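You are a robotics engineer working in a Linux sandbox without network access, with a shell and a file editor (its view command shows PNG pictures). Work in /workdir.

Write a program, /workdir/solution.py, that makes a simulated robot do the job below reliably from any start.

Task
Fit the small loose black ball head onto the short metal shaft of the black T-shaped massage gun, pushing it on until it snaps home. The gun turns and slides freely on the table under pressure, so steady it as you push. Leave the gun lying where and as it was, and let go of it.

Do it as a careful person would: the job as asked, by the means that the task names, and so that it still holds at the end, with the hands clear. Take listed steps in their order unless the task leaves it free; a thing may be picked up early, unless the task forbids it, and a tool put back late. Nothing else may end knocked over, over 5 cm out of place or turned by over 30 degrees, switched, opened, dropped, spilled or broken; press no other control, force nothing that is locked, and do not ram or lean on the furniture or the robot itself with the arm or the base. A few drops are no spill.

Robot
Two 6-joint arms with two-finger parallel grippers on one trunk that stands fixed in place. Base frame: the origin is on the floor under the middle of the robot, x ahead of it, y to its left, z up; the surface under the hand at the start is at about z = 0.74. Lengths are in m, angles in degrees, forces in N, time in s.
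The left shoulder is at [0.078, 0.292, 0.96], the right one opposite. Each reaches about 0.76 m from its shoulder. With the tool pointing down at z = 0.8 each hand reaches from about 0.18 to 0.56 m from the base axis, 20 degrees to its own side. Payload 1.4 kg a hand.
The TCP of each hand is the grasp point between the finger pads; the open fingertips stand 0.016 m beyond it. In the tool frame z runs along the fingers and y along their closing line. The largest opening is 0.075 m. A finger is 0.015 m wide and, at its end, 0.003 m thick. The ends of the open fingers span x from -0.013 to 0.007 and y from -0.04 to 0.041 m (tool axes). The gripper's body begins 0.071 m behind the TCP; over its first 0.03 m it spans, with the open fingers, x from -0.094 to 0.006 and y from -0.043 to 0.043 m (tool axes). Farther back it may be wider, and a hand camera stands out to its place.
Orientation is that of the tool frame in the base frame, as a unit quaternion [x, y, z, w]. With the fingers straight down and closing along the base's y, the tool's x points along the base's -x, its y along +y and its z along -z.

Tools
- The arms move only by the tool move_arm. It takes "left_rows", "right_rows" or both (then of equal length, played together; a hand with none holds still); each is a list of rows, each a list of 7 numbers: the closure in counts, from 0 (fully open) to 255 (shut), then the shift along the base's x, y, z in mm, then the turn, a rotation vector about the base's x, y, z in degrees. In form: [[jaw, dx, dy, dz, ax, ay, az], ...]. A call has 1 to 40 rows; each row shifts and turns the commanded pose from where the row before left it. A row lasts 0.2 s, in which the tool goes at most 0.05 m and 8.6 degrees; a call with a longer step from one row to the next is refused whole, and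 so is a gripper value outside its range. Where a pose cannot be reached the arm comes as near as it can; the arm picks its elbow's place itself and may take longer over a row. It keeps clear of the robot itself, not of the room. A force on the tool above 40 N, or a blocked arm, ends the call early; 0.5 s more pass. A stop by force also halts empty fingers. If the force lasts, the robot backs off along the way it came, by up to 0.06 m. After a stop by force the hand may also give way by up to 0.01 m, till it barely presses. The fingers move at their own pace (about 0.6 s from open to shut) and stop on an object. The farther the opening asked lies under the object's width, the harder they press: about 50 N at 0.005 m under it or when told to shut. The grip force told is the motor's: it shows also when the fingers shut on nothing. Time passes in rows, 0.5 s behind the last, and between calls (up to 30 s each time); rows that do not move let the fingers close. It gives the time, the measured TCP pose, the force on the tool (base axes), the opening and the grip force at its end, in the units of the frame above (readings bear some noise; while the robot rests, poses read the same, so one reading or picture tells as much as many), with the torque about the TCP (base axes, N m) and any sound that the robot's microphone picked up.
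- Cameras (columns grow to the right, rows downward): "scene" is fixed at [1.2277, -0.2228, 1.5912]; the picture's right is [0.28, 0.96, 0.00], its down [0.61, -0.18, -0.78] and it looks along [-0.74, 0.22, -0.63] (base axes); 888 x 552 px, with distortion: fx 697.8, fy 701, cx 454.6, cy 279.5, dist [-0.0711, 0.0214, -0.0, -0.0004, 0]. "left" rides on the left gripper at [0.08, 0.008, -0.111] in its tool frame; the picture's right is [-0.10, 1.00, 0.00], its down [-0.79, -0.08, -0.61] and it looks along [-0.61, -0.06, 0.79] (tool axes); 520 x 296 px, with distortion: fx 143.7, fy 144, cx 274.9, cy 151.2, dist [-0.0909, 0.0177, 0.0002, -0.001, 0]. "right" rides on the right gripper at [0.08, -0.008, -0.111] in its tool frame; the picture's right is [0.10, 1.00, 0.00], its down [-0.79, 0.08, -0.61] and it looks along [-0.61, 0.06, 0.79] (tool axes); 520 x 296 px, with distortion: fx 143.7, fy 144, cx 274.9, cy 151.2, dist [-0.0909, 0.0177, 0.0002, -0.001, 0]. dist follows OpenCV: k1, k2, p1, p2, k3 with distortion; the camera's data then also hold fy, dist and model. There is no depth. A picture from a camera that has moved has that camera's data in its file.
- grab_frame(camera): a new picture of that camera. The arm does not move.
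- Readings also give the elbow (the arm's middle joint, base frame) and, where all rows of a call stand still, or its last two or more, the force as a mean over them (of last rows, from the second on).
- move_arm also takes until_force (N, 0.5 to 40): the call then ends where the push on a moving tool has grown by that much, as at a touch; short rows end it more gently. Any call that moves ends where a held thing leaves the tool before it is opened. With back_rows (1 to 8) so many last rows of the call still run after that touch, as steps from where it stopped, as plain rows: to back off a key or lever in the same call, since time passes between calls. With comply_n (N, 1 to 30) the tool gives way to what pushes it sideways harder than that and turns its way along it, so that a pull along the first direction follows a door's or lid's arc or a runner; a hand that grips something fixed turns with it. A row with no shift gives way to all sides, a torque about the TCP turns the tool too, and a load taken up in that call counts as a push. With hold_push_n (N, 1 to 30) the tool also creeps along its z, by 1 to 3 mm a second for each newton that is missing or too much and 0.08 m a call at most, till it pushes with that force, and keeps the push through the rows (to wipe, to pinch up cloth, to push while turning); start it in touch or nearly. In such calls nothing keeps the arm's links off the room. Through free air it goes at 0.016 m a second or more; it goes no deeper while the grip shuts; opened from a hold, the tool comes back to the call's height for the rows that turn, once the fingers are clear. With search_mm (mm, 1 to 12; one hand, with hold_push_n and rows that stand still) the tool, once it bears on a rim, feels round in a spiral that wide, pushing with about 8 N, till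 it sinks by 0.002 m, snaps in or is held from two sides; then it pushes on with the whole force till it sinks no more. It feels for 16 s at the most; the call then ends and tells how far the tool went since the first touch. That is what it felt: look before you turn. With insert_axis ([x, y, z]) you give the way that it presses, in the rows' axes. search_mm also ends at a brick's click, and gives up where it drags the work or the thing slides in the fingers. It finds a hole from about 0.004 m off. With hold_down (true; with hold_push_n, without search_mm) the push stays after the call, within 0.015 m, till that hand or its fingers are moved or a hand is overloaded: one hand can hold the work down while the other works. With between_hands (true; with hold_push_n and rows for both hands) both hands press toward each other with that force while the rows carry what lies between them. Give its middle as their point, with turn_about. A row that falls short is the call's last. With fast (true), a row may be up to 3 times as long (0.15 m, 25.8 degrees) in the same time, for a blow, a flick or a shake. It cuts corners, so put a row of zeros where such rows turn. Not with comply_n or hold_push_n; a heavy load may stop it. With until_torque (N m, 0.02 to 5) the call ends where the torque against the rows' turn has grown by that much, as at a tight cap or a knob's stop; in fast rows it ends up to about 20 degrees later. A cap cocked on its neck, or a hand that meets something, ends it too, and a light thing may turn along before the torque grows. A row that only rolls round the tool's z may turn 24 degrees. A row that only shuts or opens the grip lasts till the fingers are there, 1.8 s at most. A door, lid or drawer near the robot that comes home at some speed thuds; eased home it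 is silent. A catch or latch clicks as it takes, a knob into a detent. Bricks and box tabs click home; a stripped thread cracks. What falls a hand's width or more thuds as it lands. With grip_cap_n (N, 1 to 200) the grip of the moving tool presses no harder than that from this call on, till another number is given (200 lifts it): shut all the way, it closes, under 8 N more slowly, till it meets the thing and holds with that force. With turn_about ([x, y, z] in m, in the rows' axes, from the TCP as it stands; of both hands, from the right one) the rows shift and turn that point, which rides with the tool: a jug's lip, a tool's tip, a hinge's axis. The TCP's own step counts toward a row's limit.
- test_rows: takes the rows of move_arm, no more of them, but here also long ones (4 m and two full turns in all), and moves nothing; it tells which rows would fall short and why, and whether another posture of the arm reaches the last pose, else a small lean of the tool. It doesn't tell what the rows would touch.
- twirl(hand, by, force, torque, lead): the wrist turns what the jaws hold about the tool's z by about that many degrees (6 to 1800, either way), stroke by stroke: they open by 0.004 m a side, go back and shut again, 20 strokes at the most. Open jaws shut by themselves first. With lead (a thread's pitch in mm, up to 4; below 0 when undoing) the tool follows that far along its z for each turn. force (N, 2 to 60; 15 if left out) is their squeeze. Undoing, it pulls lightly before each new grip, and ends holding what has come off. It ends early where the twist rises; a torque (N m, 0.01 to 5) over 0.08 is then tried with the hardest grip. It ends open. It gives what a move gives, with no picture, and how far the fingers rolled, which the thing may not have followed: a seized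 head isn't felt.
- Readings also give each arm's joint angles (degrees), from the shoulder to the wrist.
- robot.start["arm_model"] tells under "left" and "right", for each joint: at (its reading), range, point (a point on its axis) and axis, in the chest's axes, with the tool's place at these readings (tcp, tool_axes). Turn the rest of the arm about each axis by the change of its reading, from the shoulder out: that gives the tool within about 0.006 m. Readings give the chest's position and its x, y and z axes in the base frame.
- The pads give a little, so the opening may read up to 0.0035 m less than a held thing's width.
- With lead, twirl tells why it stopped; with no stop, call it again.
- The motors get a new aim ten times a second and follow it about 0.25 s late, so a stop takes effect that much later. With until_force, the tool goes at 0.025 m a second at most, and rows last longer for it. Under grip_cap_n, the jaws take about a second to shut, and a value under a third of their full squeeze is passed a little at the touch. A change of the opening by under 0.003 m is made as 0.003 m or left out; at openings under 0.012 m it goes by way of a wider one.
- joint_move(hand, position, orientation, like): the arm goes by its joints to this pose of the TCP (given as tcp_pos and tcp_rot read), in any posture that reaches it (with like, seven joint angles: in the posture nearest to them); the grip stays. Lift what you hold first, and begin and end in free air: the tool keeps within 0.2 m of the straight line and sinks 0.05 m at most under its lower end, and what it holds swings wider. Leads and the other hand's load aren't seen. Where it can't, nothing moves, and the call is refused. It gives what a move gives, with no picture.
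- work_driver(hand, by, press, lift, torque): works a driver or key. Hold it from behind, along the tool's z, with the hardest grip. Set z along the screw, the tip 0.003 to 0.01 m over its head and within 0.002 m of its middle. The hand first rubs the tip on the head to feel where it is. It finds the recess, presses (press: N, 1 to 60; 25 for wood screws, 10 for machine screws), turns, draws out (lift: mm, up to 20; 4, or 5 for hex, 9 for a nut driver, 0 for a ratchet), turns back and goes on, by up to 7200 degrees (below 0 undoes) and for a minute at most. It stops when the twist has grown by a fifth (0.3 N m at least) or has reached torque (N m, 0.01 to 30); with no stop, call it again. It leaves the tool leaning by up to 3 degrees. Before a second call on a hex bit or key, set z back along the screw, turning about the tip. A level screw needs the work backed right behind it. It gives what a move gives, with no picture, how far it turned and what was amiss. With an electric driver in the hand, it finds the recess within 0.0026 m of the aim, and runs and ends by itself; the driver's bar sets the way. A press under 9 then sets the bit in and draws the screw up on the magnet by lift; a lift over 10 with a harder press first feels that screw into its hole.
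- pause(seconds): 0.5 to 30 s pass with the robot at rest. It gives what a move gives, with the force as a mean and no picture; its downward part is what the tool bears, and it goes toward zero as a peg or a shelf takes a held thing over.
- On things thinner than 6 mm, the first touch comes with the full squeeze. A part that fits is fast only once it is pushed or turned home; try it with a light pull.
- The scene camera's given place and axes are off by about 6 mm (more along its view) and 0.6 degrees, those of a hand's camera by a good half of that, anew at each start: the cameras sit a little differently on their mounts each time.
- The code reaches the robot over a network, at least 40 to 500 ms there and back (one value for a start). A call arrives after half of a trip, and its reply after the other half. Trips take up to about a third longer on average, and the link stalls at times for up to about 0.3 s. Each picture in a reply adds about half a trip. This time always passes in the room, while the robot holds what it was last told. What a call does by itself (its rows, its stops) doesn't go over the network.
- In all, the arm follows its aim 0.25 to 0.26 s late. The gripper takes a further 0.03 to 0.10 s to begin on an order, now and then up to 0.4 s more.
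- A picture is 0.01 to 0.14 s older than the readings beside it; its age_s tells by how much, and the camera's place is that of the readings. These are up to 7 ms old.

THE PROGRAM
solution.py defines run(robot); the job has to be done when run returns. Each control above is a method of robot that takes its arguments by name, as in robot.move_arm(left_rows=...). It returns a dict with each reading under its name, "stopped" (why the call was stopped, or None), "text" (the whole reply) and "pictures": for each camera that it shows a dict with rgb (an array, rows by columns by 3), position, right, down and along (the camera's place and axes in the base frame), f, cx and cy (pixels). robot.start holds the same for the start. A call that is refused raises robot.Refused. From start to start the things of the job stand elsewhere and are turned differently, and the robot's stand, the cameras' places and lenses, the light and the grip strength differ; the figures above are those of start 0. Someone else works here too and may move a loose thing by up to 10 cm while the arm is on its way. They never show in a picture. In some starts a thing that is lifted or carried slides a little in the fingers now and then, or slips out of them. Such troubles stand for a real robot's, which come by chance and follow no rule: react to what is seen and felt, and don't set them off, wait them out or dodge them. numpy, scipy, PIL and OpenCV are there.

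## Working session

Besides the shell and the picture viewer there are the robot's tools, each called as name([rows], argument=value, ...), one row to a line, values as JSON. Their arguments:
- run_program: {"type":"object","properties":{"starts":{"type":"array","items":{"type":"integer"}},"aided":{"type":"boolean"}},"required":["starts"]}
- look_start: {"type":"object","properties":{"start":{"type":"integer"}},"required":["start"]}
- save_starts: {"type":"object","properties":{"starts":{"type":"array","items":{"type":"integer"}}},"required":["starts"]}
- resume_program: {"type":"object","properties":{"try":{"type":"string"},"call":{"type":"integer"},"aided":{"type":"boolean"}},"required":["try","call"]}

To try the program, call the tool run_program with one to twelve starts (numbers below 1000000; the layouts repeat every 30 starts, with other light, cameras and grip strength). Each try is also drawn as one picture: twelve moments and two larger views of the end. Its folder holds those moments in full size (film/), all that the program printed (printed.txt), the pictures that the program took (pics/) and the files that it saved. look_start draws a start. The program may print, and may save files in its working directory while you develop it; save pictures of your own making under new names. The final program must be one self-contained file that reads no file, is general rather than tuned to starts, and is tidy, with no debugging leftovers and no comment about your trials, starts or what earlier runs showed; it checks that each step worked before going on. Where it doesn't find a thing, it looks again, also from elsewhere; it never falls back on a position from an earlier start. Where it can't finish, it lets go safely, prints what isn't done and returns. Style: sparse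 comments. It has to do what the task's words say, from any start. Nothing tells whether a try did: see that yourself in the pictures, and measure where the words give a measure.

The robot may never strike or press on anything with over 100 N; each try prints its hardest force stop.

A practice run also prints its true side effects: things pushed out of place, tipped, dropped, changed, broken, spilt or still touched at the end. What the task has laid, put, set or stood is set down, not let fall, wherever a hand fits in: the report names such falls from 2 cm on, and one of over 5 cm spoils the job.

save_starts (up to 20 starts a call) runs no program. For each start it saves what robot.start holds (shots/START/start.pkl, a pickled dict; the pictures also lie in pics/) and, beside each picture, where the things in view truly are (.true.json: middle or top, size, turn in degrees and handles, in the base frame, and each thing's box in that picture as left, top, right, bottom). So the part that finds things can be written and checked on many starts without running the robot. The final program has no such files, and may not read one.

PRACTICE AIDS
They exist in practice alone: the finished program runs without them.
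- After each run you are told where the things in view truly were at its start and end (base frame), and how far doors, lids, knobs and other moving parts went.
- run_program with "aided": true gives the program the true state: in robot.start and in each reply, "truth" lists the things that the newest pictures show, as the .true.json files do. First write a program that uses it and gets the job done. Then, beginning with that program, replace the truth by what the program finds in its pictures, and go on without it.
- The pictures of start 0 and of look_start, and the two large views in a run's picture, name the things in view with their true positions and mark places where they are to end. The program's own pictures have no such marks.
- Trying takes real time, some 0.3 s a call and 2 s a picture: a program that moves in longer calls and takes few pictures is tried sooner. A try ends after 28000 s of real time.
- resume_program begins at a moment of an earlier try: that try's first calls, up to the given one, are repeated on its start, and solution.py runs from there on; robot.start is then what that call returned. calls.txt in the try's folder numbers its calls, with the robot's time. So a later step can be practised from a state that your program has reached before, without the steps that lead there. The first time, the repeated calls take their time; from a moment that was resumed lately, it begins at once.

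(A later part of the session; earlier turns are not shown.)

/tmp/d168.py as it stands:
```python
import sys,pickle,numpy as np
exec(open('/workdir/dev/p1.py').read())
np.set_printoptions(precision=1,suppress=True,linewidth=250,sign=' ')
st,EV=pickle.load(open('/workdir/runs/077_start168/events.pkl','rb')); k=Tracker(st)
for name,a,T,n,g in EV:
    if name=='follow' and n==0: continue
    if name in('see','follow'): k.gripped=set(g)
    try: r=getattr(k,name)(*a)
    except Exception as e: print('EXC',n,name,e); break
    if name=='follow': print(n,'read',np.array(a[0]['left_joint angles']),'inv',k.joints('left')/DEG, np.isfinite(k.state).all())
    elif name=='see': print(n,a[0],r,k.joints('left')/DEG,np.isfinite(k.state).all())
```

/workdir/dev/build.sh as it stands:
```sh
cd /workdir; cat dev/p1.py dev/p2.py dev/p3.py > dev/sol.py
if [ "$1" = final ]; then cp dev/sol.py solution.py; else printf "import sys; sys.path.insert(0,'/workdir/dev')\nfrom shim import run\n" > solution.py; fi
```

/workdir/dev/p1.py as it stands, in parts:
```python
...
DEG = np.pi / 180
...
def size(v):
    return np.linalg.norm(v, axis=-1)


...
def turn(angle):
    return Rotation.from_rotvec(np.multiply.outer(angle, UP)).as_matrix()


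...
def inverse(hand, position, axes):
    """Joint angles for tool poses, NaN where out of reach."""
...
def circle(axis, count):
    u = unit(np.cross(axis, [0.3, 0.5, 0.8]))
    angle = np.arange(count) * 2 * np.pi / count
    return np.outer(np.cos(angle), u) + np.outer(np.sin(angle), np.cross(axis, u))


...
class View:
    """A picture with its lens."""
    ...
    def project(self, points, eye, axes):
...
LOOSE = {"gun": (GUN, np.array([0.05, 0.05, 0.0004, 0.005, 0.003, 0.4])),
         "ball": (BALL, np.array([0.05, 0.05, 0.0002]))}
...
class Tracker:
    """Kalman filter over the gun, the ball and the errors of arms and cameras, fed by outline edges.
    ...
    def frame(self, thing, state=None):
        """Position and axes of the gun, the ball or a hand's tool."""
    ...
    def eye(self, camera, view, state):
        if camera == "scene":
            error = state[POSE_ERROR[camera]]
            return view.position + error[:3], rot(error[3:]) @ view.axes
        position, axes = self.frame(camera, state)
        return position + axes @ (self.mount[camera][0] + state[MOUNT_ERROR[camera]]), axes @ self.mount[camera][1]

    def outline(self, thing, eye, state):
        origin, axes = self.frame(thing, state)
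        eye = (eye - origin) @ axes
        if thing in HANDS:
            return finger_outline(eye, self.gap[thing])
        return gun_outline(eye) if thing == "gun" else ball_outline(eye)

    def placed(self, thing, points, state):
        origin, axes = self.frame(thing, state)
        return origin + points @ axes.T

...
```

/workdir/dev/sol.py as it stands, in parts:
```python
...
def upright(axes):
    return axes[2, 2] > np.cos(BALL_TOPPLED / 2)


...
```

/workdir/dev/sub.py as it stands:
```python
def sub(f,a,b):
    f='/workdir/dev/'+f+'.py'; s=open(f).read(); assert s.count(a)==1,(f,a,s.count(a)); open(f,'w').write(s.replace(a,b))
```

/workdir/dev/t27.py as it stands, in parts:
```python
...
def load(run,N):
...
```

View /workdir/runs/077_start168/film.png

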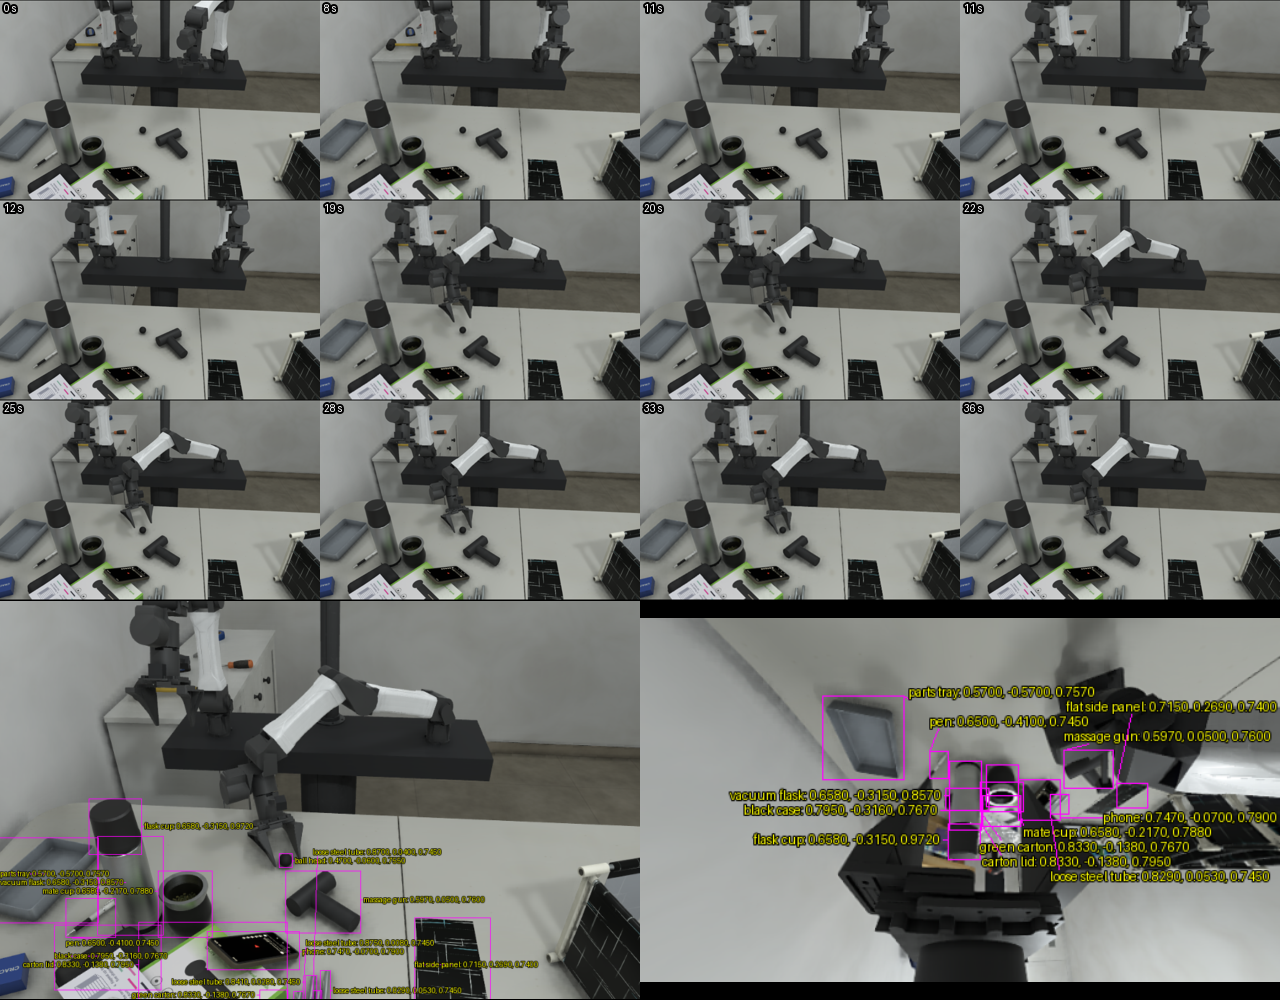

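```bash
cd /workdir/dev; cat > /tmp/d168b.py <<'EOF'
import sys,pickle,os,numpy as np
exec(open(os.environ.get('P1','/workdir/dev/p1.py')).read())
np.set_printoptions(precision=3,suppress=True,linewidth=250,sign=' ')
st,EV=pickle.load(open('/workdir/runs/077_start168/events.pkl','rb')); k=Tracker(st)
_s,_f,_fi=Tracker.search,Tracker.fit,Tracker.find
ON=[False]
def search(s,c,v,t,*a):
    r=_s(s,c,v,t,*a)
    if ON[0]: print('  search',t,None if r[0] is None else r[0][LOOSE[t][0]],r[1])
    return r
def fit(s,c,v,t,st,reach):
    r=_f(s,c,v,t,st,reach)
    if ON[0]: print('  fit',t,reach,r[0][:6],round(r[2],1),r[3])
    return r
Tracker.search,Tracker.fit=search,fit
for name,a,T,n,g in EV:
    if name=='follow' and n==0: continue
    if name in('see','follow'): k.gripped=set(g)
    ON[0]=n in(9,10,13)
    r=getattr(k,name)(*a)
    if name=='see' and ON[0]: print(n,a[0],r,T.get('massage gun'))
    if n>13: break
EOF
python /tmp/d168b.py; echo OLD; P1=old067/p1.py python /tmp/d168b.py
```

```text
  search gun None 0
  search gun [ 0.617  0.031  0.76   0.02   0.     2.585] 0.8795746468208931
  search gun [ 0.614  0.028  0.768  0.02   0.     2.585] 0.8107458114624023
  search ball [ 0.489 -0.061  0.755] 1.0
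  fit ['gun', 'ball', 'left'] 6 [ 0.558  0.072  0.76   0.019  0.003  2.238] 3.7 {'gun': (np.float64(0.0), np.float64(0.7965116279069767)), 'ball': (np.float64(1.0), np.float64(1.0)), 'left': (np.float64(1.0), np.float64(1.0))}
  fit ['gun', 'ball', 'left'] 18 [ 0.558  0.072  0.76   0.019  0.003  2.237] 5.1 {'gun': (np.float64(0.011976047904191617), np.float64(0.7604790419161677)), 'ball': (np.float64(0.0), np.float64(0.7916666666666666)), 'left': (np.float64(1.0), np.float64(1.0))}
  fit ['ball', 'left'] 6 [ 0.558  0.072  0.76   0.019  0.003  2.238] 3.7 {'ball': (np.float64(1.0), np.float64(1.0)), 'left': (np.float64(1.0), np.float64(1.0))}
9 left {'gun': 'missing', 'ball': 'seen'} {'name': 'massage gun', 'centre': [0.597, 0.05, 0.76], 'size': [0.118, 0.136, 0.042], 'yaw': 144.0, 'tilt': 1, 'foot_top_z': [0.737, 0.782]}
  search gun None 0
  search gun [ 0.618  0.028  0.76   0.02   0.     2.413] 0.9487641198294503
  search gun [ 0.618  0.031  0.764  0.02   0.     2.483] 0.9469325201851981
  search ball [ 0.485 -0.063  0.755] 1.0
  fit ['gun', 'ball'] 6 [ 0.558  0.072  0.76   0.019  0.003  2.238] 0.1 {'gun': (np.float64(0.005952380952380952), np.float64(1.0)), 'ball': (np.float64(1.0), np.float64(1.0))}
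  fit ['gun', 'ball'] 18 [ 0.558  0.072  0.76   0.019  0.003  2.238] 0.1 {'gun': (np.float64(0.005952380952380952), np.float64(1.0)), 'ball': (np.float64(1.0), np.float64(1.0))}
  fit ['ball'] 6 [ 0.558  0.072  0.76   0.019  0.003  2.238] 0.1 {'ball': (np.float64(1.0), np.float64(1.0))}
10 scene {'gun': 'missing', 'ball': 'seen'} {'name': 'massage gun', 'centre': [0.597, 0.05, 0.76], 'size': [0.118, 0.136, 0.042], 'yaw': 144.0, 'tilt': 1, 'foot_top_z': [0.737, 0.782]}
  search gun None 0
  search gun [ 0.619  0.028  0.76   0.02   0.     2.413] 0.9447548730032784
  search gun [ 0.619  0.031  0.764  0.02   0.     2.483] 0.9525950295584542
  search ball [ 0.486 -0.064  0.755] 1.0
  fit ['gun', 'ball'] 6 [ 0.559  0.071  0.76   0.019  0.003  2.238] 0.1 {'gun': (np.float64(0.005952380952380952), np.float64(1.0)), 'ball': (np.float64(1.0), np.float64(1.0))}
  fit ['gun', 'ball'] 18 [ 0.559  0.071  0.76   0.019  0.003  2.238] 0.1 {'gun': (np.float64(0.005952380952380952), np.float64(1.0)), 'ball': (np.float64(1.0), np.float64(1.0))}
  fit ['ball'] 6 [ 0.559  0.071  0.76   0.019  0.003  2.238] 0.1 {'ball': (np.float64(1.0), np.float64(1.0))}
13 scene {'gun': 'missing', 'ball': 'seen'} {'name': 'massage gun', 'centre': [0.597, 0.05, 0.76], 'size': [0.118, 0.136, 0.042], 'yaw': 144.0, 'tilt': 1, 'foot_top_z': [0.737, 0.782]}
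OLD
  search gun None 0
  search gun [ 0.617  0.031  0.76   0.02   0.     2.585] 0.8761475021774704
  search gun [ 0.614  0.028  0.768  0.02   0.     2.585] 0.8219717025756836
  search ball [ 0.487 -0.064  0.751] 1.0
  fit ['gun', 'ball', 'left'] 6 [ 0.567  0.055  0.76   0.019  0.008  2.245] 206.5 {'gun': (np.float64(0.047619047619047616), np.float64(0.6130952380952381)), 'ball': (np.float64(0.0), np.float64(0.7916666666666666)), 'left': (np.float64(0.9285714285714286), np.float64(0.9285714285714286))}
  fit ['gun', 'ball', 'left'] 18 [ 0.563  0.059  0.76   0.019  0.007  2.243] 209.9 {'gun': (np.float64(0.04790419161676647), np.float64(0.7005988023952096)), 'ball': (np.float64(0.0), np.float64(0.7291666666666666)), 'left': (np.float64(1.0), np.float64(1.0))}
  fit ['ball', 'left'] 6 [ 0.558  0.072  0.76   0.019  0.003  2.238] 3.6 {'ball': (np.float64(1.0), np.float64(1.0)), 'left': (np.float64(1.0), np.float64(1.0))}
9 left {'gun': 'missing', 'ball': 'seen'} {'name': 'massage gun', 'centre': [0.597, 0.05, 0.76], 'size': [0.118, 0.136, 0.042], 'yaw': 144.0, 'tilt': 1, 'foot_top_z': [0.737, 0.782]}
  search gun None 0
  search gun [ 0.618  0.028  0.76   0.02   0.     2.412] 0.9487641198294503
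  search gun [ 0.618  0.031  0.764  0.02   0.     2.482] 0.9469325201851981
  search ball [ 0.485 -0.063  0.755] 1.0
  fit ['gun', 'ball'] 6 [ 0.558  0.072  0.76   0.019  0.003  2.238] 0.1 {'gun': (np.float64(0.005952380952380952), np.float64(1.0)), 'ball': (np.float64(1.0), np.float64(1.0))}
  fit ['gun', 'ball'] 18 [ 0.558  0.072  0.76   0.019  0.003  2.238] 0.1 {'gun': (np.float64(0.005952380952380952), np.float64(1.0)), 'ball': (np.float64(1.0), np.float64(1.0))}
  fit ['ball'] 6 [ 0.558  0.072  0.76   0.019  0.003  2.238] 0.1 {'ball': (np.float64(1.0), np.float64(1.0))}
10 scene {'gun': 'missing', 'ball': 'seen'} {'name': 'massage gun', 'centre': [0.597, 0.05, 0.76], 'size': [0.118, 0.136, 0.042], 'yaw': 144.0, 'tilt': 1, 'foot_top_z': [0.737, 0.782]}
  search gun None 0
  search gun [ 0.619  0.028  0.76   0.02   0.     2.412] 0.9447548730032784
  search gun [ 0.619  0.031  0.764  0.02   0.     2.482] 0.9525950295584542
  search ball [ 0.486 -0.064  0.755] 1.0
  fit ['gun', 'ball'] 6 [ 0.559  0.071  0.76   0.019  0.003  2.238] 0.1 {'gun': (np.float64(0.005952380952380952), np.float64(1.0)), 'ball': (np.float64(1.0), np.float64(1.0))}
  fit ['gun', 'ball'] 18 [ 0.559  0.071  0.76   0.019  0.003  2.238] 0.1 {'gun': (np.float64(0.005952380952380952), np.float64(1.0)), 'ball': (np.float64(1.0), np.float64(1.0))}
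  fit ['ball'] 6 [ 0.559  0.071  0.76   0.019  0.003  2.238] 0.1 {'ball': (np.float64(1.0), np.float64(1.0))}
13 scene {'gun': 'missing', 'ball': 'seen'} {'name': 'massage gun', 'centre': [0.597, 0.05, 0.76], 'size': [0.118, 0.136, 0.042], 'yaw': 144.0, 'tilt': 1, 'foot_top_z': [0.737, 0.782]}
```

```bash
cd /workdir/dev; cp p1.py /tmp/p1_077.py; cat > /tmp/e.py <<'EOF'
from sub import sub
sub('p1','''def inverse(hand, position, axes):
    """Joint angles for tool poses, NaN where out of reach."""''','''def inverse(hand, position, axes, stretched=np.nan):
    """Joint angles for tool poses; where one is out of reach, the elbow's is `stretched`."""''')
sub('p1','''    bend = np.arccos(np.where(abs(cosine) <= 1, cosine, np.nan))''','''    bend = np.where(cosine <= 1, np.arccos(np.clip(cosine, -1, 1)), stretched)''')
sub('p1','''        return inverse(hand, *self.read[hand])''','''        return inverse(hand, *self.read[hand], stretched=0)''')
sub('p1','''JOINT_MIN = np.array([-140, -88, 12, -88, -78, -118]) * DEG''','''JOINT_MIN = np.array([-140, -88, 18, -88, -78, -118]) * DEG''')
sub('p1','''            if clash > 35 and movable and not glimpsed:
                anew.append(max(movable, key=lambda thing: size((guess - belief[0])[LOOSE[thing][0]][:2])))''','''            gone = [thing for thing in movable if thing in poor and report[thing] == "missing"]
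            if gone or (clash > 35 and movable and not glimpsed):
                anew.append(max(gone or movable, key=lambda thing: size((guess - belief[0])[LOOSE[thing][0]][:2])))''')
EOF
PYTHONPATH=. python /tmp/e.py; python /tmp/d168b.py; python /tmp/d168.py | tail -5; cat ev.py; cat evs.py; cat ks.sh; nproc
```

```text
  search gun None 0
  search gun [ 0.617  0.031  0.76   0.02   0.     2.585] 0.8795746468208931
  search gun [ 0.614  0.028  0.768  0.02   0.     2.585] 0.8107458114624023
  search ball [ 0.489 -0.061  0.755] 1.0
  fit ['gun', 'ball', 'left'] 6 [ 0.558  0.072  0.76   0.019  0.003  2.238] 3.7 {'gun': (np.float64(0.0), np.float64(0.7965116279069767)), 'ball': (np.float64(1.0), np.float64(1.0)), 'left': (np.float64(1.0), np.float64(1.0))}
  fit ['gun', 'ball', 'left'] 18 [ 0.558  0.072  0.76   0.019  0.003  2.237] 5.1 {'gun': (np.float64(0.011976047904191617), np.float64(0.7604790419161677)), 'ball': (np.float64(0.0), np.float64(0.7916666666666666)), 'left': (np.float64(1.0), np.float64(1.0))}
  fit ['gun', 'ball', 'left'] 6 [ 0.614  0.03   0.76   0.021 -0.     2.503] 4.1 {'gun': (np.float64(0.4642857142857143), np.float64(0.6547619047619048)), 'ball': (np.float64(1.0), np.float64(1.0)), 'left': (np.float64(1.0), np.float64(1.0))}
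  fit ['gun', 'ball', 'left'] 18 [ 0.614  0.03   0.76   0.021 -0.     2.503] 4.1 {'gun': (np.float64(0.46153846153846156), np.float64(0.6568047337278107)), 'ball': (np.float64(1.0), np.float64(1.0)), 'left': (np.float64(1.0), np.float64(1.0))}
9 left {'gun': 'seen', 'ball': 'seen'} {'name': 'massage gun', 'centre': [0.597, 0.05, 0.76], 'size': [0.118, 0.136, 0.042], 'yaw': 144.0, 'tilt': 1, 'foot_top_z': [0.737, 0.782]}
  search gun [ 0.614  0.03   0.76   0.021 -0.     2.503] 0.9680439463832922
  search ball [ 0.485 -0.064  0.755] 1.0
  fit ['gun', 'ball'] 6 [ 0.612  0.03   0.76   0.019  0.001  2.511] 0.4 {'gun': (np.float64(0.9467455621301775), np.float64(1.0)), 'ball': (np.float64(1.0), np.float64(1.0))}
10 scene {'gun': 'seen', 'ball': 'seen'} {'name': 'massage gun', 'centre': [0.597, 0.05, 0.76], 'size': [0.118, 0.136, 0.042], 'yaw': 144.0, 'tilt': 1, 'foot_top_z': [0.737, 0.782]}
  search gun [ 0.616  0.028  0.761  0.019  0.     2.51 ] 0.9595426592910499
  search ball [ 0.485 -0.066  0.755] 1.0
  fit ['gun', 'ball'] 6 [ 0.613  0.028  0.761  0.019  0.001  2.51 ] 0.1 {'gun': (np.float64(0.9526627218934911), np.float64(1.0)), 'ball': (np.float64(1.0), np.float64(1.0))}
13 scene {'gun': 'seen', 'ball': 'seen'} {'name': 'massage gun', 'centre': [0.597, 0.05, 0.76], 'size': [0.118, 0.136, 0.042], 'yaw': 144.0, 'tilt': 1, 'foot_top_z': [0.737, 0.782]}
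21 read [  53.4   83.9    0.    25.6   69.1  120.2 -102.4] inv [-53.4  84.   11.6  69.2  30.2 102.5] True
22 read [  53.4   84.8    0.    25.    69.7  120.2 -102.4] inv [-53.4  85.   10.8  70.   30.3 102.4] True
23 read [  53.4   85.7    0.    23.7   70.4  120.3 -102.4] inv [-53.4  85.7   9.9  70.5  30.2 102.4] True
24 read [  53.5   84.8    0.    25.4   69.5  120.4 -102.4] inv [-53.5  84.4  12.3  69.1  30.4 102.5] True
25 read [  53.5   86.8    0.    20.6   72.2  120.9 -102.4] inv [-53.5  86.7   7.2  72.1  30.9 102.5] True
"""P1=file ev.py OUT RUNGLOB... : replay recorded events; errors of the ball-on-gun estimate and of the ball's tilt while fitting"""
import os
os.environ['OMP_NUM_THREADS']=os.environ['OPENBLAS_NUM_THREADS']='1'
import sys,pickle,glob,numpy as np
from multiprocessing import Pool
exec(open(os.environ.get('P1','/workdir/dev/p1.py')).read())
cv2.setNumThreads(1)
_fit=Tracker.fit
def fit(s,*a):
    r=_fit(s,*a); s.fits=getattr(s,'fits',[])+[r]; return r
Tracker.fit=fit
def one(d):
    st,EV=pickle.load(open(d+'/events.pkl','rb')); k=Tracker(st); R=[]; up=None; seen=[0,0,0]
    for name,a,T,n,g in EV:
        if n>130: break
        if name=='follow' and n==0: continue
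        if name in('see','follow'): k.gripped=set(g)
        k.fits=[]; r=getattr(k,name)(*a); last=([f[2:] for f in k.fits if f[0] is k.state]+[(0,{})])[0]
        if name=='take_ball' and up is None: up=k.frame(a[0])[1].T@UP if T['ball head']['tilt']<5 else False
        if name in('lose_ball','seat_ball'): up=False
        if name=='see':
            seen[0]+=1; seen[1]+=r['gun']=='seen'; seen[2]+=r['ball']=='seen'
        if name=='see' and 'massage gun' in T and 'ball head' in T:
            gn,b=T['massage gun'],T['ball head']; G=turn(gn['yaw']*DEG); t=np.array(gn['centre'])+G@[.046,.047,.001]
            true=(np.array(b['centre'])-t)@G*1000; e=k.ball_on_gun()*1000-true
            if k.carrier==a[0] and size(true-[28,0,0])<16 and 'gun' in g:
                tilt=np.degrees(np.arccos((k.frame(a[0])[1]@up)[2]))-b['tilt'] if up is not None and up is not False else np.nan
                R.append([n,*e,tilt,np.degrees(np.arccos(k.frame('gun')[1][2,2]))-gn['tilt'],last[0],np.degrees(rotvec(k.frame('gun')[1]@G.T)[2])])
    return os.path.basename(d),np.array(R).reshape(-1,8),seen
if __name__=='__main__':
    ds=[d for p in sys.argv[2:] for d in sorted(glob.glob(f'/workdir/runs/{p}')) if os.path.exists(d+'/events.pkl')]
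    with Pool(os.cpu_count()) as p: res=p.map(one,ds,1)
    pickle.dump(res,open(sys.argv[1],'wb'))
import sys,pickle,numpy as np,warnings
warnings.simplefilter('ignore')
np.set_printoptions(precision=2,suppress=True,linewidth=200)
for f in sys.argv[1:]:
    res=pickle.load(open(f,'rb')); M=np.array([np.nanmean(r[1][:,1:],0) for r in res if len(r[1])]); X=np.array([np.nanmax(abs(r[1][:,1:]),0) for r in res if len(r[1])]); N=[r[0] for r in res if len(r[1])]
    print(f,len(M),'seen',np.sum([r[2] for r in res],0),'\n  cols x y z balltilt guntilt clash yaw\n  mean',np.nanmean(M,0),'\n  sd  ',np.nanstd(M,0),'\n  max90',np.nanpercentile(X,90,0),'\n  max ',np.nanmax(X,0),[N[i][:3]+'/'+N[i][9:] for i in np.nanargmax(X,0)])
# ks.sh A B : kinematic stats
cd /workdir/dev; M=$(( ($1+$2)/2 )); timeout 575 python kin.py $1 $M > /tmp/k0.txt 2>&1 & timeout 575 python kin.py $M $2 > /tmp/k1.txt 2>&1; wait; cat /tmp/k0.txt /tmp/k1.txt > /tmp/k.txt
python - <<'P'
import re,numpy as np
L=[l for l in open('/tmp/k.txt')]; R=np.array([[float(x) for x in m.groups()] for l in L if (m:=re.search(r'n(\d+) path([\d.]+) near(-?\d+)/(-?\d+) off(\d+)',l))])
print(len(R),'ok',sum(l[:2]=='ok' for l in L),'calls',R[:,0].mean().round(),'path',R[:,1].mean().round(2),'arms',np.percentile(R[:,2],[0,2,10,50]),'clutter',np.percentile(R[:,3],[0,2,10,50]),'off',R[:,4].max())
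for l in L:
    if l[:2]!='ok': print(l.strip()[:230])
P
2
```

```bash
cd /workdir/dev; cat > jumps.py <<'EOF'
"""P1=file jumps.py RUNGLOB... : list sightings that jump, and 'seen' or 'missing' reports far from the truth"""
import os
os.environ['OMP_NUM_THREADS']=os.environ['OPENBLAS_NUM_THREADS']='1'
import sys,pickle,glob,numpy as np
from multiprocessing import Pool
exec(open(os.environ.get('P1','/workdir/dev/p1.py')).read())
cv2.setNumThreads(1)
def one(d):
    st,EV=pickle.load(open(d+'/events.pkl','rb')); k=Tracker(st); out=[]; ns=0
    for name,a,T,n,g in EV:
        if n>110: break
        if name=='follow' and n==0: continue
        if name in('see','follow'): k.gripped=set(g)
        b0={t:k.frame(t)[0] for t in LOOSE}; kn=set(k.known)
        r=getattr(k,name)(*a)
        if name=='see':
            ns+=1
            for t,key in(('gun','massage gun'),('ball','ball head')):
                if key in T:
                    o=T[key]; tr=np.array(o['centre'])+(turn(o['yaw']*DEG)@[.046,.047,.001] if t=='gun' else 0)
                    e=size(k.frame(t)[0]-tr)*1000; j=size(k.frame(t)[0]-b0[t])*1000
                    if (t in kn and j>15) or (r[t]=='seen' and e>30) or r[t]=='missing': out.append(f'{n}{a[0][0]}:{t[0]}{r[t][0]} j{j:.0f} e{e:.0f}')
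    return os.path.basename(d),ns,out
if __name__=='__main__':
    ds=[d for p in sys.argv[1:] for d in sorted(glob.glob(f'/workdir/runs/{p}')) if os.path.exists(d+'/events.pkl') and '077_start168' not in d]
    with Pool(os.cpu_count()) as p:
        for name,ns,out in p.imap(one,ds,1):
            if out: print(name,ns,' | '.join(out[:14]),len(out),flush=True)
EOF
time timeout 570 python jumps.py '046*' '049*' '051*' '052*' '06[3-8]*' '076*' '077*'
```

```text
046_start103 25 36r:gs j75 e6 1
046_start52 57 30l:gs j79 e8 1
046_start58 53 27l:gs j66 e5 | 29s:gs j29 e2 2
049_start103 41 34r:gs j51 e5 1
049_start108 57 13l:gs j16 e22 | 13l:bs j17 e22 2
049_start110 43 28l:gs j73 e5 1
052_start123 56 52l:bm j0 e8 1
065_start138 46 17l:gm j0 e16 | 17l:bm j0 e16 | 100r:bm j0 e15 3
065_start160 55 36s:bm j0 e4 | 37s:bm j0 e4 2
066_start139 45 36l:gs j73 e16 | 38s:gs j16 e6 2
066_start140 50 55r:gm j1 e70 | 56s:gm j0 e70 | 58s:gm j0 e70 | 60r:gm j0 e70 | 62l:gs j69 e2 5
068_start157 44 35l:gs j99 e6 1
076_start171 44 36l:gs j94 e4 1
077_start158 44 25l:gs j79 e9 1
077_start171 44 26l:gs j97 e1 1
077_start172 64 25l:gs j59 e13 1
077_start174 45 32l:gs j63 e13 | 50l:bm j0 e9 2
real	8m11.445s
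user	15m41.509s
sys	0m20.337s
```

```bash
cd /workdir/dev; cat > dbg.py <<'EOF'
"""dbg.py RUN N... : searches and fits at these calls; saves overlays to /tmp/dbg.png"""
import sys,pickle,os,numpy as np
exec(open(os.environ.get('P1','/workdir/dev/p1.py')).read())
np.set_printoptions(precision=3,suppress=True,linewidth=250,sign=' ')
st,EV=pickle.load(open(f'/workdir/runs/{sys.argv[1]}/events.pkl','rb')); k=Tracker(st); NS=[int(a) for a in sys.argv[2:]]
_s,_f=Tracker.search,Tracker.fit
ON=[False]
def search(s,c,v,t,*a):
    r=_s(s,c,v,t,*a)
    if ON[0]: print('  search',t,None if r[0] is None else r[0][LOOSE[t][0]],round(r[1],2))
    return r
def fit(s,c,v,t,st,reach):
    r=_f(s,c,v,t,st,reach)
    if ON[0]: print('  fit',reach,r[0][:9],round(r[2],1),{a:(round(float(b[0]),2),round(float(b[1]),2)) for a,b in r[3].items()})
    return r
Tracker.search,Tracker.fit=search,fit; ims=[]
for name,a,T,n,g in EV:
    if name=='follow' and n==0: continue
    if name in('see','follow'): k.gripped=set(g)
    if n>max(NS): break
    ON[0]=n in NS
    r=getattr(k,name)(*a)
    if name=='see' and ON[0]:
        print(n,a[0],r,[(T[x]['centre'],T[x].get('yaw')) for x in('massage gun','ball head') if x in T])
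        v=View(a[1]); im=cv2.resize(v.rgb,None,fx=(z:=888/v.rgb.shape[1]),fy=z); e=k.eye(a[0],v,k.state)
        for t in LOOSE:
            for p in v.project(k.placed(t,k.outline(t,e[0],k.state)[0],k.state),*e): cv2.circle(im,tuple(int(x) for x in (p+.5)*z),1,(255,0,0),-1)
        ims.append(im)
cv2.imwrite('/tmp/dbg.png',np.vstack(ims)[...,::-1])
EOF
python dbg.py 066_start140 55 56; cp /tmp/dbg.png /tmp/dbg1.png; python dbg.py 065_start138 17 18
```

```text
  search gun None 0
  search gun None 0
  search ball [-0.004 -0.003  0.007] 1.0
  fit 6 [ 0.391  0.073  0.76   0.017  0.002  0.81  -0.001 -0.     0.01 ] 1.7 {'ball': (0.25, 0.25), 'right': (0.75, 1.0)}
55 right {'gun': 'missing', 'ball': 'seen'} [([0.348, 0.03, 0.76], 44.0), ([0.509, 0.139, 0.903], -65.0)]
  search gun None 0
  search gun None 0
  search ball [-0.006  0.013  0.007] 1.0
  fit 6 [ 0.392  0.073  0.76   0.017  0.003  0.81  -0.001 -0.     0.01 ] 0.0 {'ball': (0.02, 0.04)}
56 scene {'gun': 'missing', 'ball': 'hidden'} [([0.348, 0.03, 0.76], 44.0), ([0.509, 0.139, 0.903], -65.0)]
  search gun None 0
  search gun [ 0.586  0.044  0.76   0.02   0.     2.235] 0.65
  search gun [ 0.58   0.047  0.772  0.02   0.     2.235] 0.78
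  search ball None 0
  search ball [ 0.512 -0.101  0.755] 1.0
  search ball [ 0.512 -0.101  0.755] 1.0
  fit 6 [ 0.555  0.064  0.76   0.018  0.003  2.248  0.483 -0.071  0.755] 533.8 {'gun': (0.42, 0.73), 'ball': (0.1, 1.0), 'left': (1.0, 1.0)}
  fit 18 [ 0.554  0.064  0.76   0.017  0.003  2.248  0.482 -0.071  0.755] 550.9 {'gun': (0.43, 0.73), 'ball': (0.17, 1.0), 'left': (1.0, 1.0)}
  fit 6 [ 0.557  0.067  0.76   0.016  0.003  2.239  0.498 -0.083  0.755] 270.1 {'gun': (0.15, 0.74), 'ball': (0.35, 1.0), 'left': (1.0, 1.0)}
  fit 18 [ 0.556  0.066  0.76   0.017  0.002  2.244  0.493 -0.079  0.755] 349.2 {'gun': (0.18, 0.73), 'ball': (0.38, 1.0), 'left': (1.0, 1.0)}
  fit 6 [ 0.575  0.042  0.761  0.025 -0.001  2.258  0.505 -0.099  0.755] 113.0 {'gun': (0.31, 0.73), 'ball': (0.4, 1.0), 'left': (1.0, 1.0)}
  fit 18 [ 0.576  0.044  0.761  0.025 -0.001  2.275  0.505 -0.098  0.755] 103.7 {'gun': (0.31, 0.73), 'ball': (0.38, 1.0), 'left': (1.0, 1.0)}
  fit 6 [ 0.558  0.068  0.76   0.017  0.002  2.235  0.484 -0.067  0.755] 0.3 {'ball': (0.02, 1.0), 'left': (1.0, 1.0)}
  fit 6 [ 0.558  0.068  0.76   0.017  0.001  2.235  0.512 -0.099  0.755] 0.2 {'ball': (0.33, 1.0), 'left': (1.0, 1.0)}
17 left {'gun': 'missing', 'ball': 'missing'} [([0.547, 0.091, 0.76], 128.0), ([0.47, -0.06, 0.755], -90.0)]
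  search gun [ 0.558  0.068  0.756  0.017  0.001  2.235] 0.94
  search ball [ 0.484 -0.067  0.755] 1.0
  fit 6 [ 0.558  0.068  0.76   0.017  0.002  2.235  0.484 -0.067  0.755] 0.0 {'gun': (0.81, 1.0), 'ball': (1.0, 1.0)}
  fit 18 [ 0.558  0.068  0.76   0.017  0.002  2.235  0.484 -0.067  0.755] 0.0 {'gun': (0.81, 1.0), 'ball': (1.0, 1.0)}
18 scene {'gun': 'seen', 'ball': 'seen'} [([0.547, 0.091, 0.76], 128.0), ([0.47, -0.06, 0.755], -90.0)]
```

View /tmp/dbg1.png

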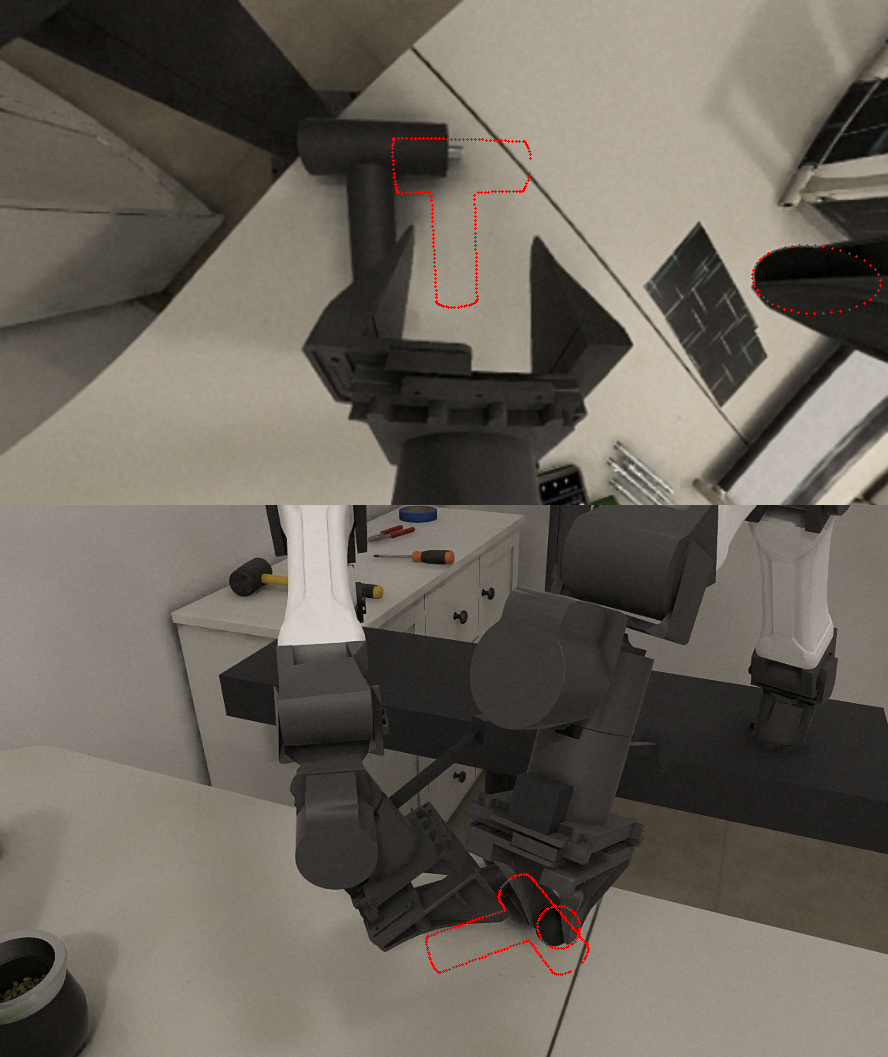

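View /tmp/dbg.png

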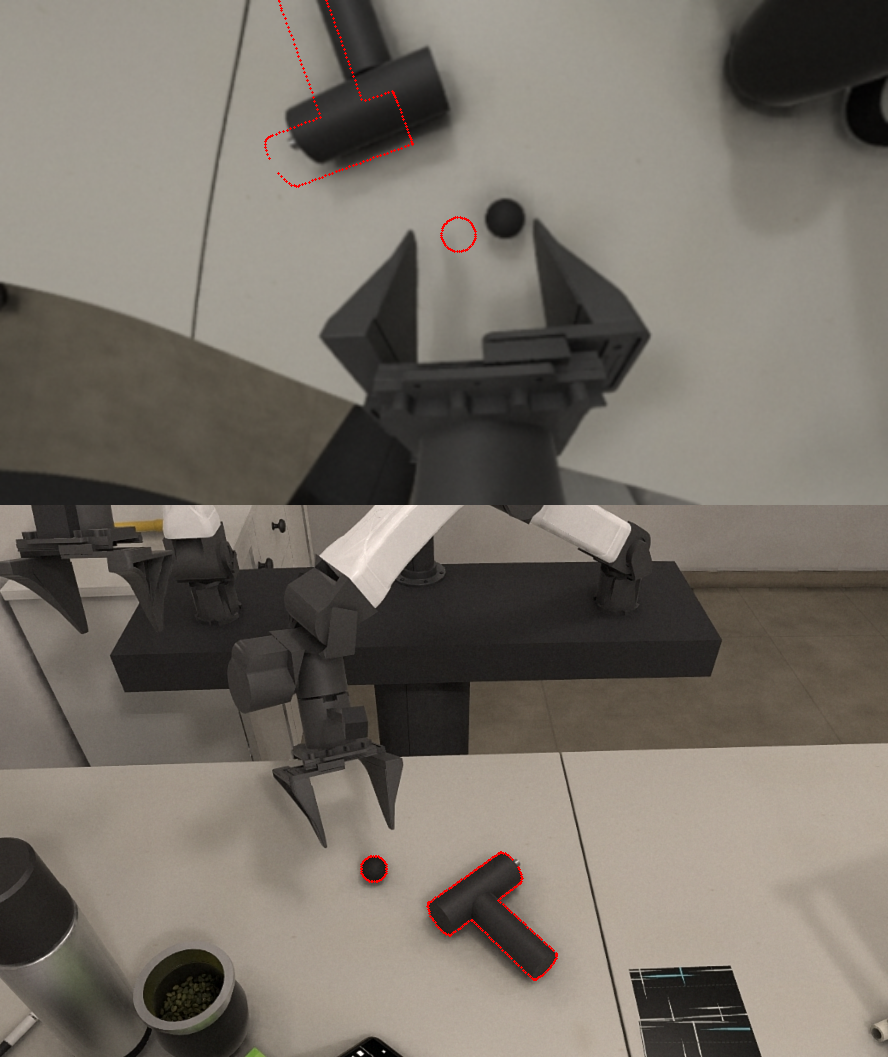

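```bash
cd /workdir; bash dev/build.sh; cd dev; time bash ks.sh 0 360
```

```text
360 ok 355 calls 68.0 path 1.99 arms [20. 23. 29. 41.] clutter [ 8. 15. 31. 69.] off 5.0
** 189 n86 path2.2 near39/28 off0 p1.7r gun[ 43 -23] H2.9r T:fit_ball/approach:there is no way for the ball t H3.2rs 2s
** 198 n132 path3.7 near37/34 off2 p2.7ls gun[68  2] Hinf  pinf  down pinf  pinf  pinf  p2.6ls H1.9l 11s
** 288 n131 path3.6 near45/94 off5 p2.8ls gun[50 -8] Hinf  pinf  down pinf  pinf  pinf  p2.5ls H1.8l 7s
** 318 n135 path3.8 near45/97 off0 p2.8ls gun[50 45] Hinf  pinf  down pinf  pinf  pinf  p3.0ls H1.9l 9s
** 348 n135 path3.7 near34/95 off0 p2.8ls gun[69 34] Hinf  pinf  down pinf  pinf  pinf  p3.2ls H2.3l 9s
real	9m0.404s
user	17m27.483s
sys	0m4.651s
```

```bash
cd /workdir/dev; cat > /tmp/e.py <<'EOF'
from sub import sub
sub('p3','''            plan = self.planner.plan((self.tracker.frame("ball")[0], self.ball_axes))
            if np.isinf(plan["cost"]):
                if upright(self.ball_axes):
''','''            place = self.tracker.frame("ball")[0]
            plan = self.planner.plan((place, self.ball_axes))
            if np.isinf(plan["cost"]):
                if np.isinf(self.planner.plan((place, np.eye(3)))["cost"]):
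''')
EOF
PYTHONPATH=. python /tmp/e.py; cd ..; bash dev/build.sh; cd dev; for s in 189 198 288 318 348; do python kin.py $s $((s+1)); done; cat kin.py
```

```text
** 189 n86 path2.2 near39/28 off0 p1.7r gun[ 43 -23] H2.9r T:fit_ball/approach:there is no way for the ball t H3.2rs 2s
** 198 n128 path3.6 near40/34 off2 p2.7ls gun[68  2] Hinf  pinf  down pinf  pinf  p2.7ls H1.9l 7s
** 288 n127 path3.6 near45/94 off5 p2.8ls gun[50 -8] Hinf  pinf  down pinf  pinf  p2.6ls H1.8l 8s
** 318 n131 path3.7 near47/97 off0 p2.8ls gun[50 45] Hinf  pinf  down pinf  pinf  p3.2ls H1.9l 7s
** 348 n131 path3.7 near36/95 off0 p2.8ls gun[69 34] Hinf  pinf  down pinf  pinf  p3.3ls H2.2l 6s
"""kin.py A B [-v]: the job's logic on a perfect kinematic robot, with a person who moves things"""
import sys,pickle,glob,os,time,json,numpy as np,collections
os.environ['OMP_NUM_THREADS']='1'
sys.path.insert(0,'/workdir/dev')
import sol
from sol import *
from t24 import setup,desc
CL=pickle.load(open('/workdir/dev/clutter.pkl','rb'))
sol.WRIST_GIVE=sol.WRIST_GIVE*0
V='-v' in sys.argv
class Refused(Exception): pass
class World:
    Refused=Refused
    def __init__(w,layout,rng,mode):
        w.start=pickle.load(open(f'/workdir/shots/{layout}/start.pkl','rb')); k,P=setup(layout); w.cyl=P.clutter.distance
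        w.layout=layout; k.state[:2]+=rng.normal(size=2)*.004; k.state[5]+=rng.normal()*DEG; w.gun=k.frame('gun'); w.ball=k.state[BALL].copy(); w.baxes=np.eye(3); w.rng=rng; w.mode=mode
        w.pose={h:k.read[h] for h in HANDS}; w.gap={h:.075 for h in HANDS}; w.hold={}; w.home=False; w.n=0; w.moved=False; w.notes=[]; w.rest=w.gun; w.near=[9,9]; w.picks=0; w.path=0
    def person(w,thing):
        for _ in range(50):
            a=w.rng.uniform(0,7); d=w.rng.uniform(.04,.1)*np.array([np.cos(a),np.sin(a),0])
            g,b=(w.gun[0]+d,w.gun[1]),w.ball
            if thing=='ball': g,b=w.gun,w.ball+d
            if (g[0]+g[1]@GUN_MIDDLE)[0]>.3 and b[0]>.28 and gun_distance(b*[1,1,0]+[0,0,.755],g)>.04 and w.cyl(on(g,GUN_TIPS)[0]).min()>.04 and w.cyl(b)>.04: break
        w.gun,w.ball,w.rest,w.moved=g,b,g,True; w.notes.append(f'{thing}{(d[:2]*1000).round().astype(int)}')
    def twist(w,p,deg,mm=1.5):
        T=turn(w.rng.normal()*deg*DEG); w.gun=p+T@(w.gun[0]-p)+np.r_[w.rng.normal(size=2),0]*mm/1000,T@w.gun[1]
    def reply(w,**e):
        r={'stopped':None,**e}
        for h in HANDS: r.update({h+'_tcp_pos':w.pose[h][0],h+'_tcp_rot':Rotation.from_matrix(w.pose[h][1]).as_quat(),h+'_finger_gap':w.gap[h],h+'_wrist_force':np.zeros(3)})
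        return r
    def grab_frame(w,camera): w.n+=1; return w.reply(pictures={camera:None})
    def move_arm(w,**k):
        w.n+=1; e={}; g0=w.gun
        for i in range(len(next(iter(k.values())))):
          for name,rows in k.items():
            h=name[:-5]; row=np.array(rows[i],float); p,R=w.pose[h]; p,R=w.pose[h]=p+row[1:4]/1000,rot(row[4:]*DEG)@R; w.path+=size(row[1:4])/1000
            if row[0]==255:
                if h not in w.hold:
                    if size(p+R@BALL_IN_TOOL-w.ball)<.01: w.hold[h]=('ball',(w.ball-p)@R,R.T@w.baxes); w.gap[h]=.026; w.picks+=1
                    elif gun_distance(p,w.gun)<0: w.twist(p,3); w.hold[h]=('gun',(w.gun[0]-p)@R,R.T@w.gun[1]); w.gap[h]=.038
                    else: w.gap[h]=0
            else:
                w.gap[h]=OPEN*(1-row[0]/255)
                if w.hold.pop(h,[0])[0]=='ball' and not w.home:
                    w.ball[2]=.755; w.notes.append('down')
                    if w.baxes[2,2]>.97: w.baxes=np.eye(3)
            if h in w.hold:
                t,q,Q=w.hold[h]
                if t=='ball' and not w.home: w.ball,w.baxes=p+R@q,R@Q
                if t=='gun':
                    G=R@Q; G=turn(np.arctan2(G[1,0],G[0,0]))@rot([.02,0,0]); o=p+R@q; o[2]=w.gun[0][2]; w.gun=o,G
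            if w.home: w.ball=on(w.gun,SEAT)[0]
            elif len(w.hold)==2 and size(w.ball-on(w.gun,SEAT)[0])<.0035: w.home=True; e['heard']='snap'
          S={h:arm_spheres(h,inverse(h,*w.pose[h]),w.gap[h]) for h in HANDS}
          w.near[0]=min(w.near[0],separation(S['left'],S['right']).min()); w.near[1]=min(w.near[1],min((w.cyl(c)+.01-r).min() for c,r in S.values()))
        for h in list(w.hold):
            if w.hold[h][0]=='gun' and straying(g0,w.gun)>.03:
                p,R=w.pose[h]; w.twist(p,3,4); w.hold[h]=('gun',(w.gun[0]-p)@R,R.T@w.gun[1])
                if w.home: w.ball=on(w.gun,SEAT)[0]
        if not w.moved and w.mode=='gun' and w.picks and w.ball[2]>.79: w.person('gun')
        if not w.moved and w.mode=='ball' and w.n>8: w.person('ball')
        return w.reply(**e)
W=None
def see(k,camera,picture):
    k.state[9:]=0; o,G=W.gun; k.state[GUN]=np.r_[o+G@GUN_MIDDLE,.02,0,np.arctan2(G[1,0],G[0,0])]
    p,R=k.frame(k.bearer) if k.bearer else (np.zeros(3),np.eye(3)); k.state[BALL]=(W.ball-p)@R; k.known|={'gun','ball'}
    return {'gun':'seen','ball':'seen'}
Tracker.see=see; Tracker.calibrate=lambda *a:None
_d=Clutter.distance
def carve(c,*a):
    if W.layout in CL: c.distances=CL[W.layout][0]
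    else: c.distance=W.cyl
Clutter.carve=carve
_w=Job.work
def work(s):
    try: return _w(s)
    except Trouble as e:
        import traceback; W.notes.append('T:'+'/'.join(f.name for f in traceback.extract_tb(e.__traceback__)[2:4])+':'+str(e)[:30])
        if V: r=s.robot; s.robot=None; pickle.dump(s,open('/tmp/job.pkl','wb')) if sum(n[:2]=='T:' for n in W.notes)==1 and W.layout in CL else 0; s.robot=r
        raise
Job.work=work
_p=Planner.plan
def plan(s,*a,**k):
    p=_p(s,*a,**k); W.notes.append(f"{'H' if k else 'p'}{p['cost']:.1f}{p.get('carrier',' ')[0]}{'s' if p.get('place') else ''}"); return p
Planner.plan=plan
def one(seed):
    global W
    mode=('none','gun','gun','gun','ball','gun','gun','gun')[seed//30%8]; W=World(seed%30,np.random.default_rng(seed),mode); t=time.time()
    sol.run(W)
    bad=any(n[:2]=='T:' or n=='down' for n in W.notes)
    print('!!' if not W.home else '**' if bad else 'ok',seed,f'n{W.n} path{W.path:.1f} near{W.near[0]*1000:.0f}/{W.near[1]*1000:.0f} off{straying(W.gun,W.rest)*1000:.0f}',*W.notes,f'{time.time()-t:.0f}s',flush=True)
if __name__=='__main__':
    a=[x for x in sys.argv[1:] if x[0]!='-']
    for seed in (range(int(a[0]),int(a[1])) if '-l' not in sys.argv else map(int,a)): one(seed)
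```

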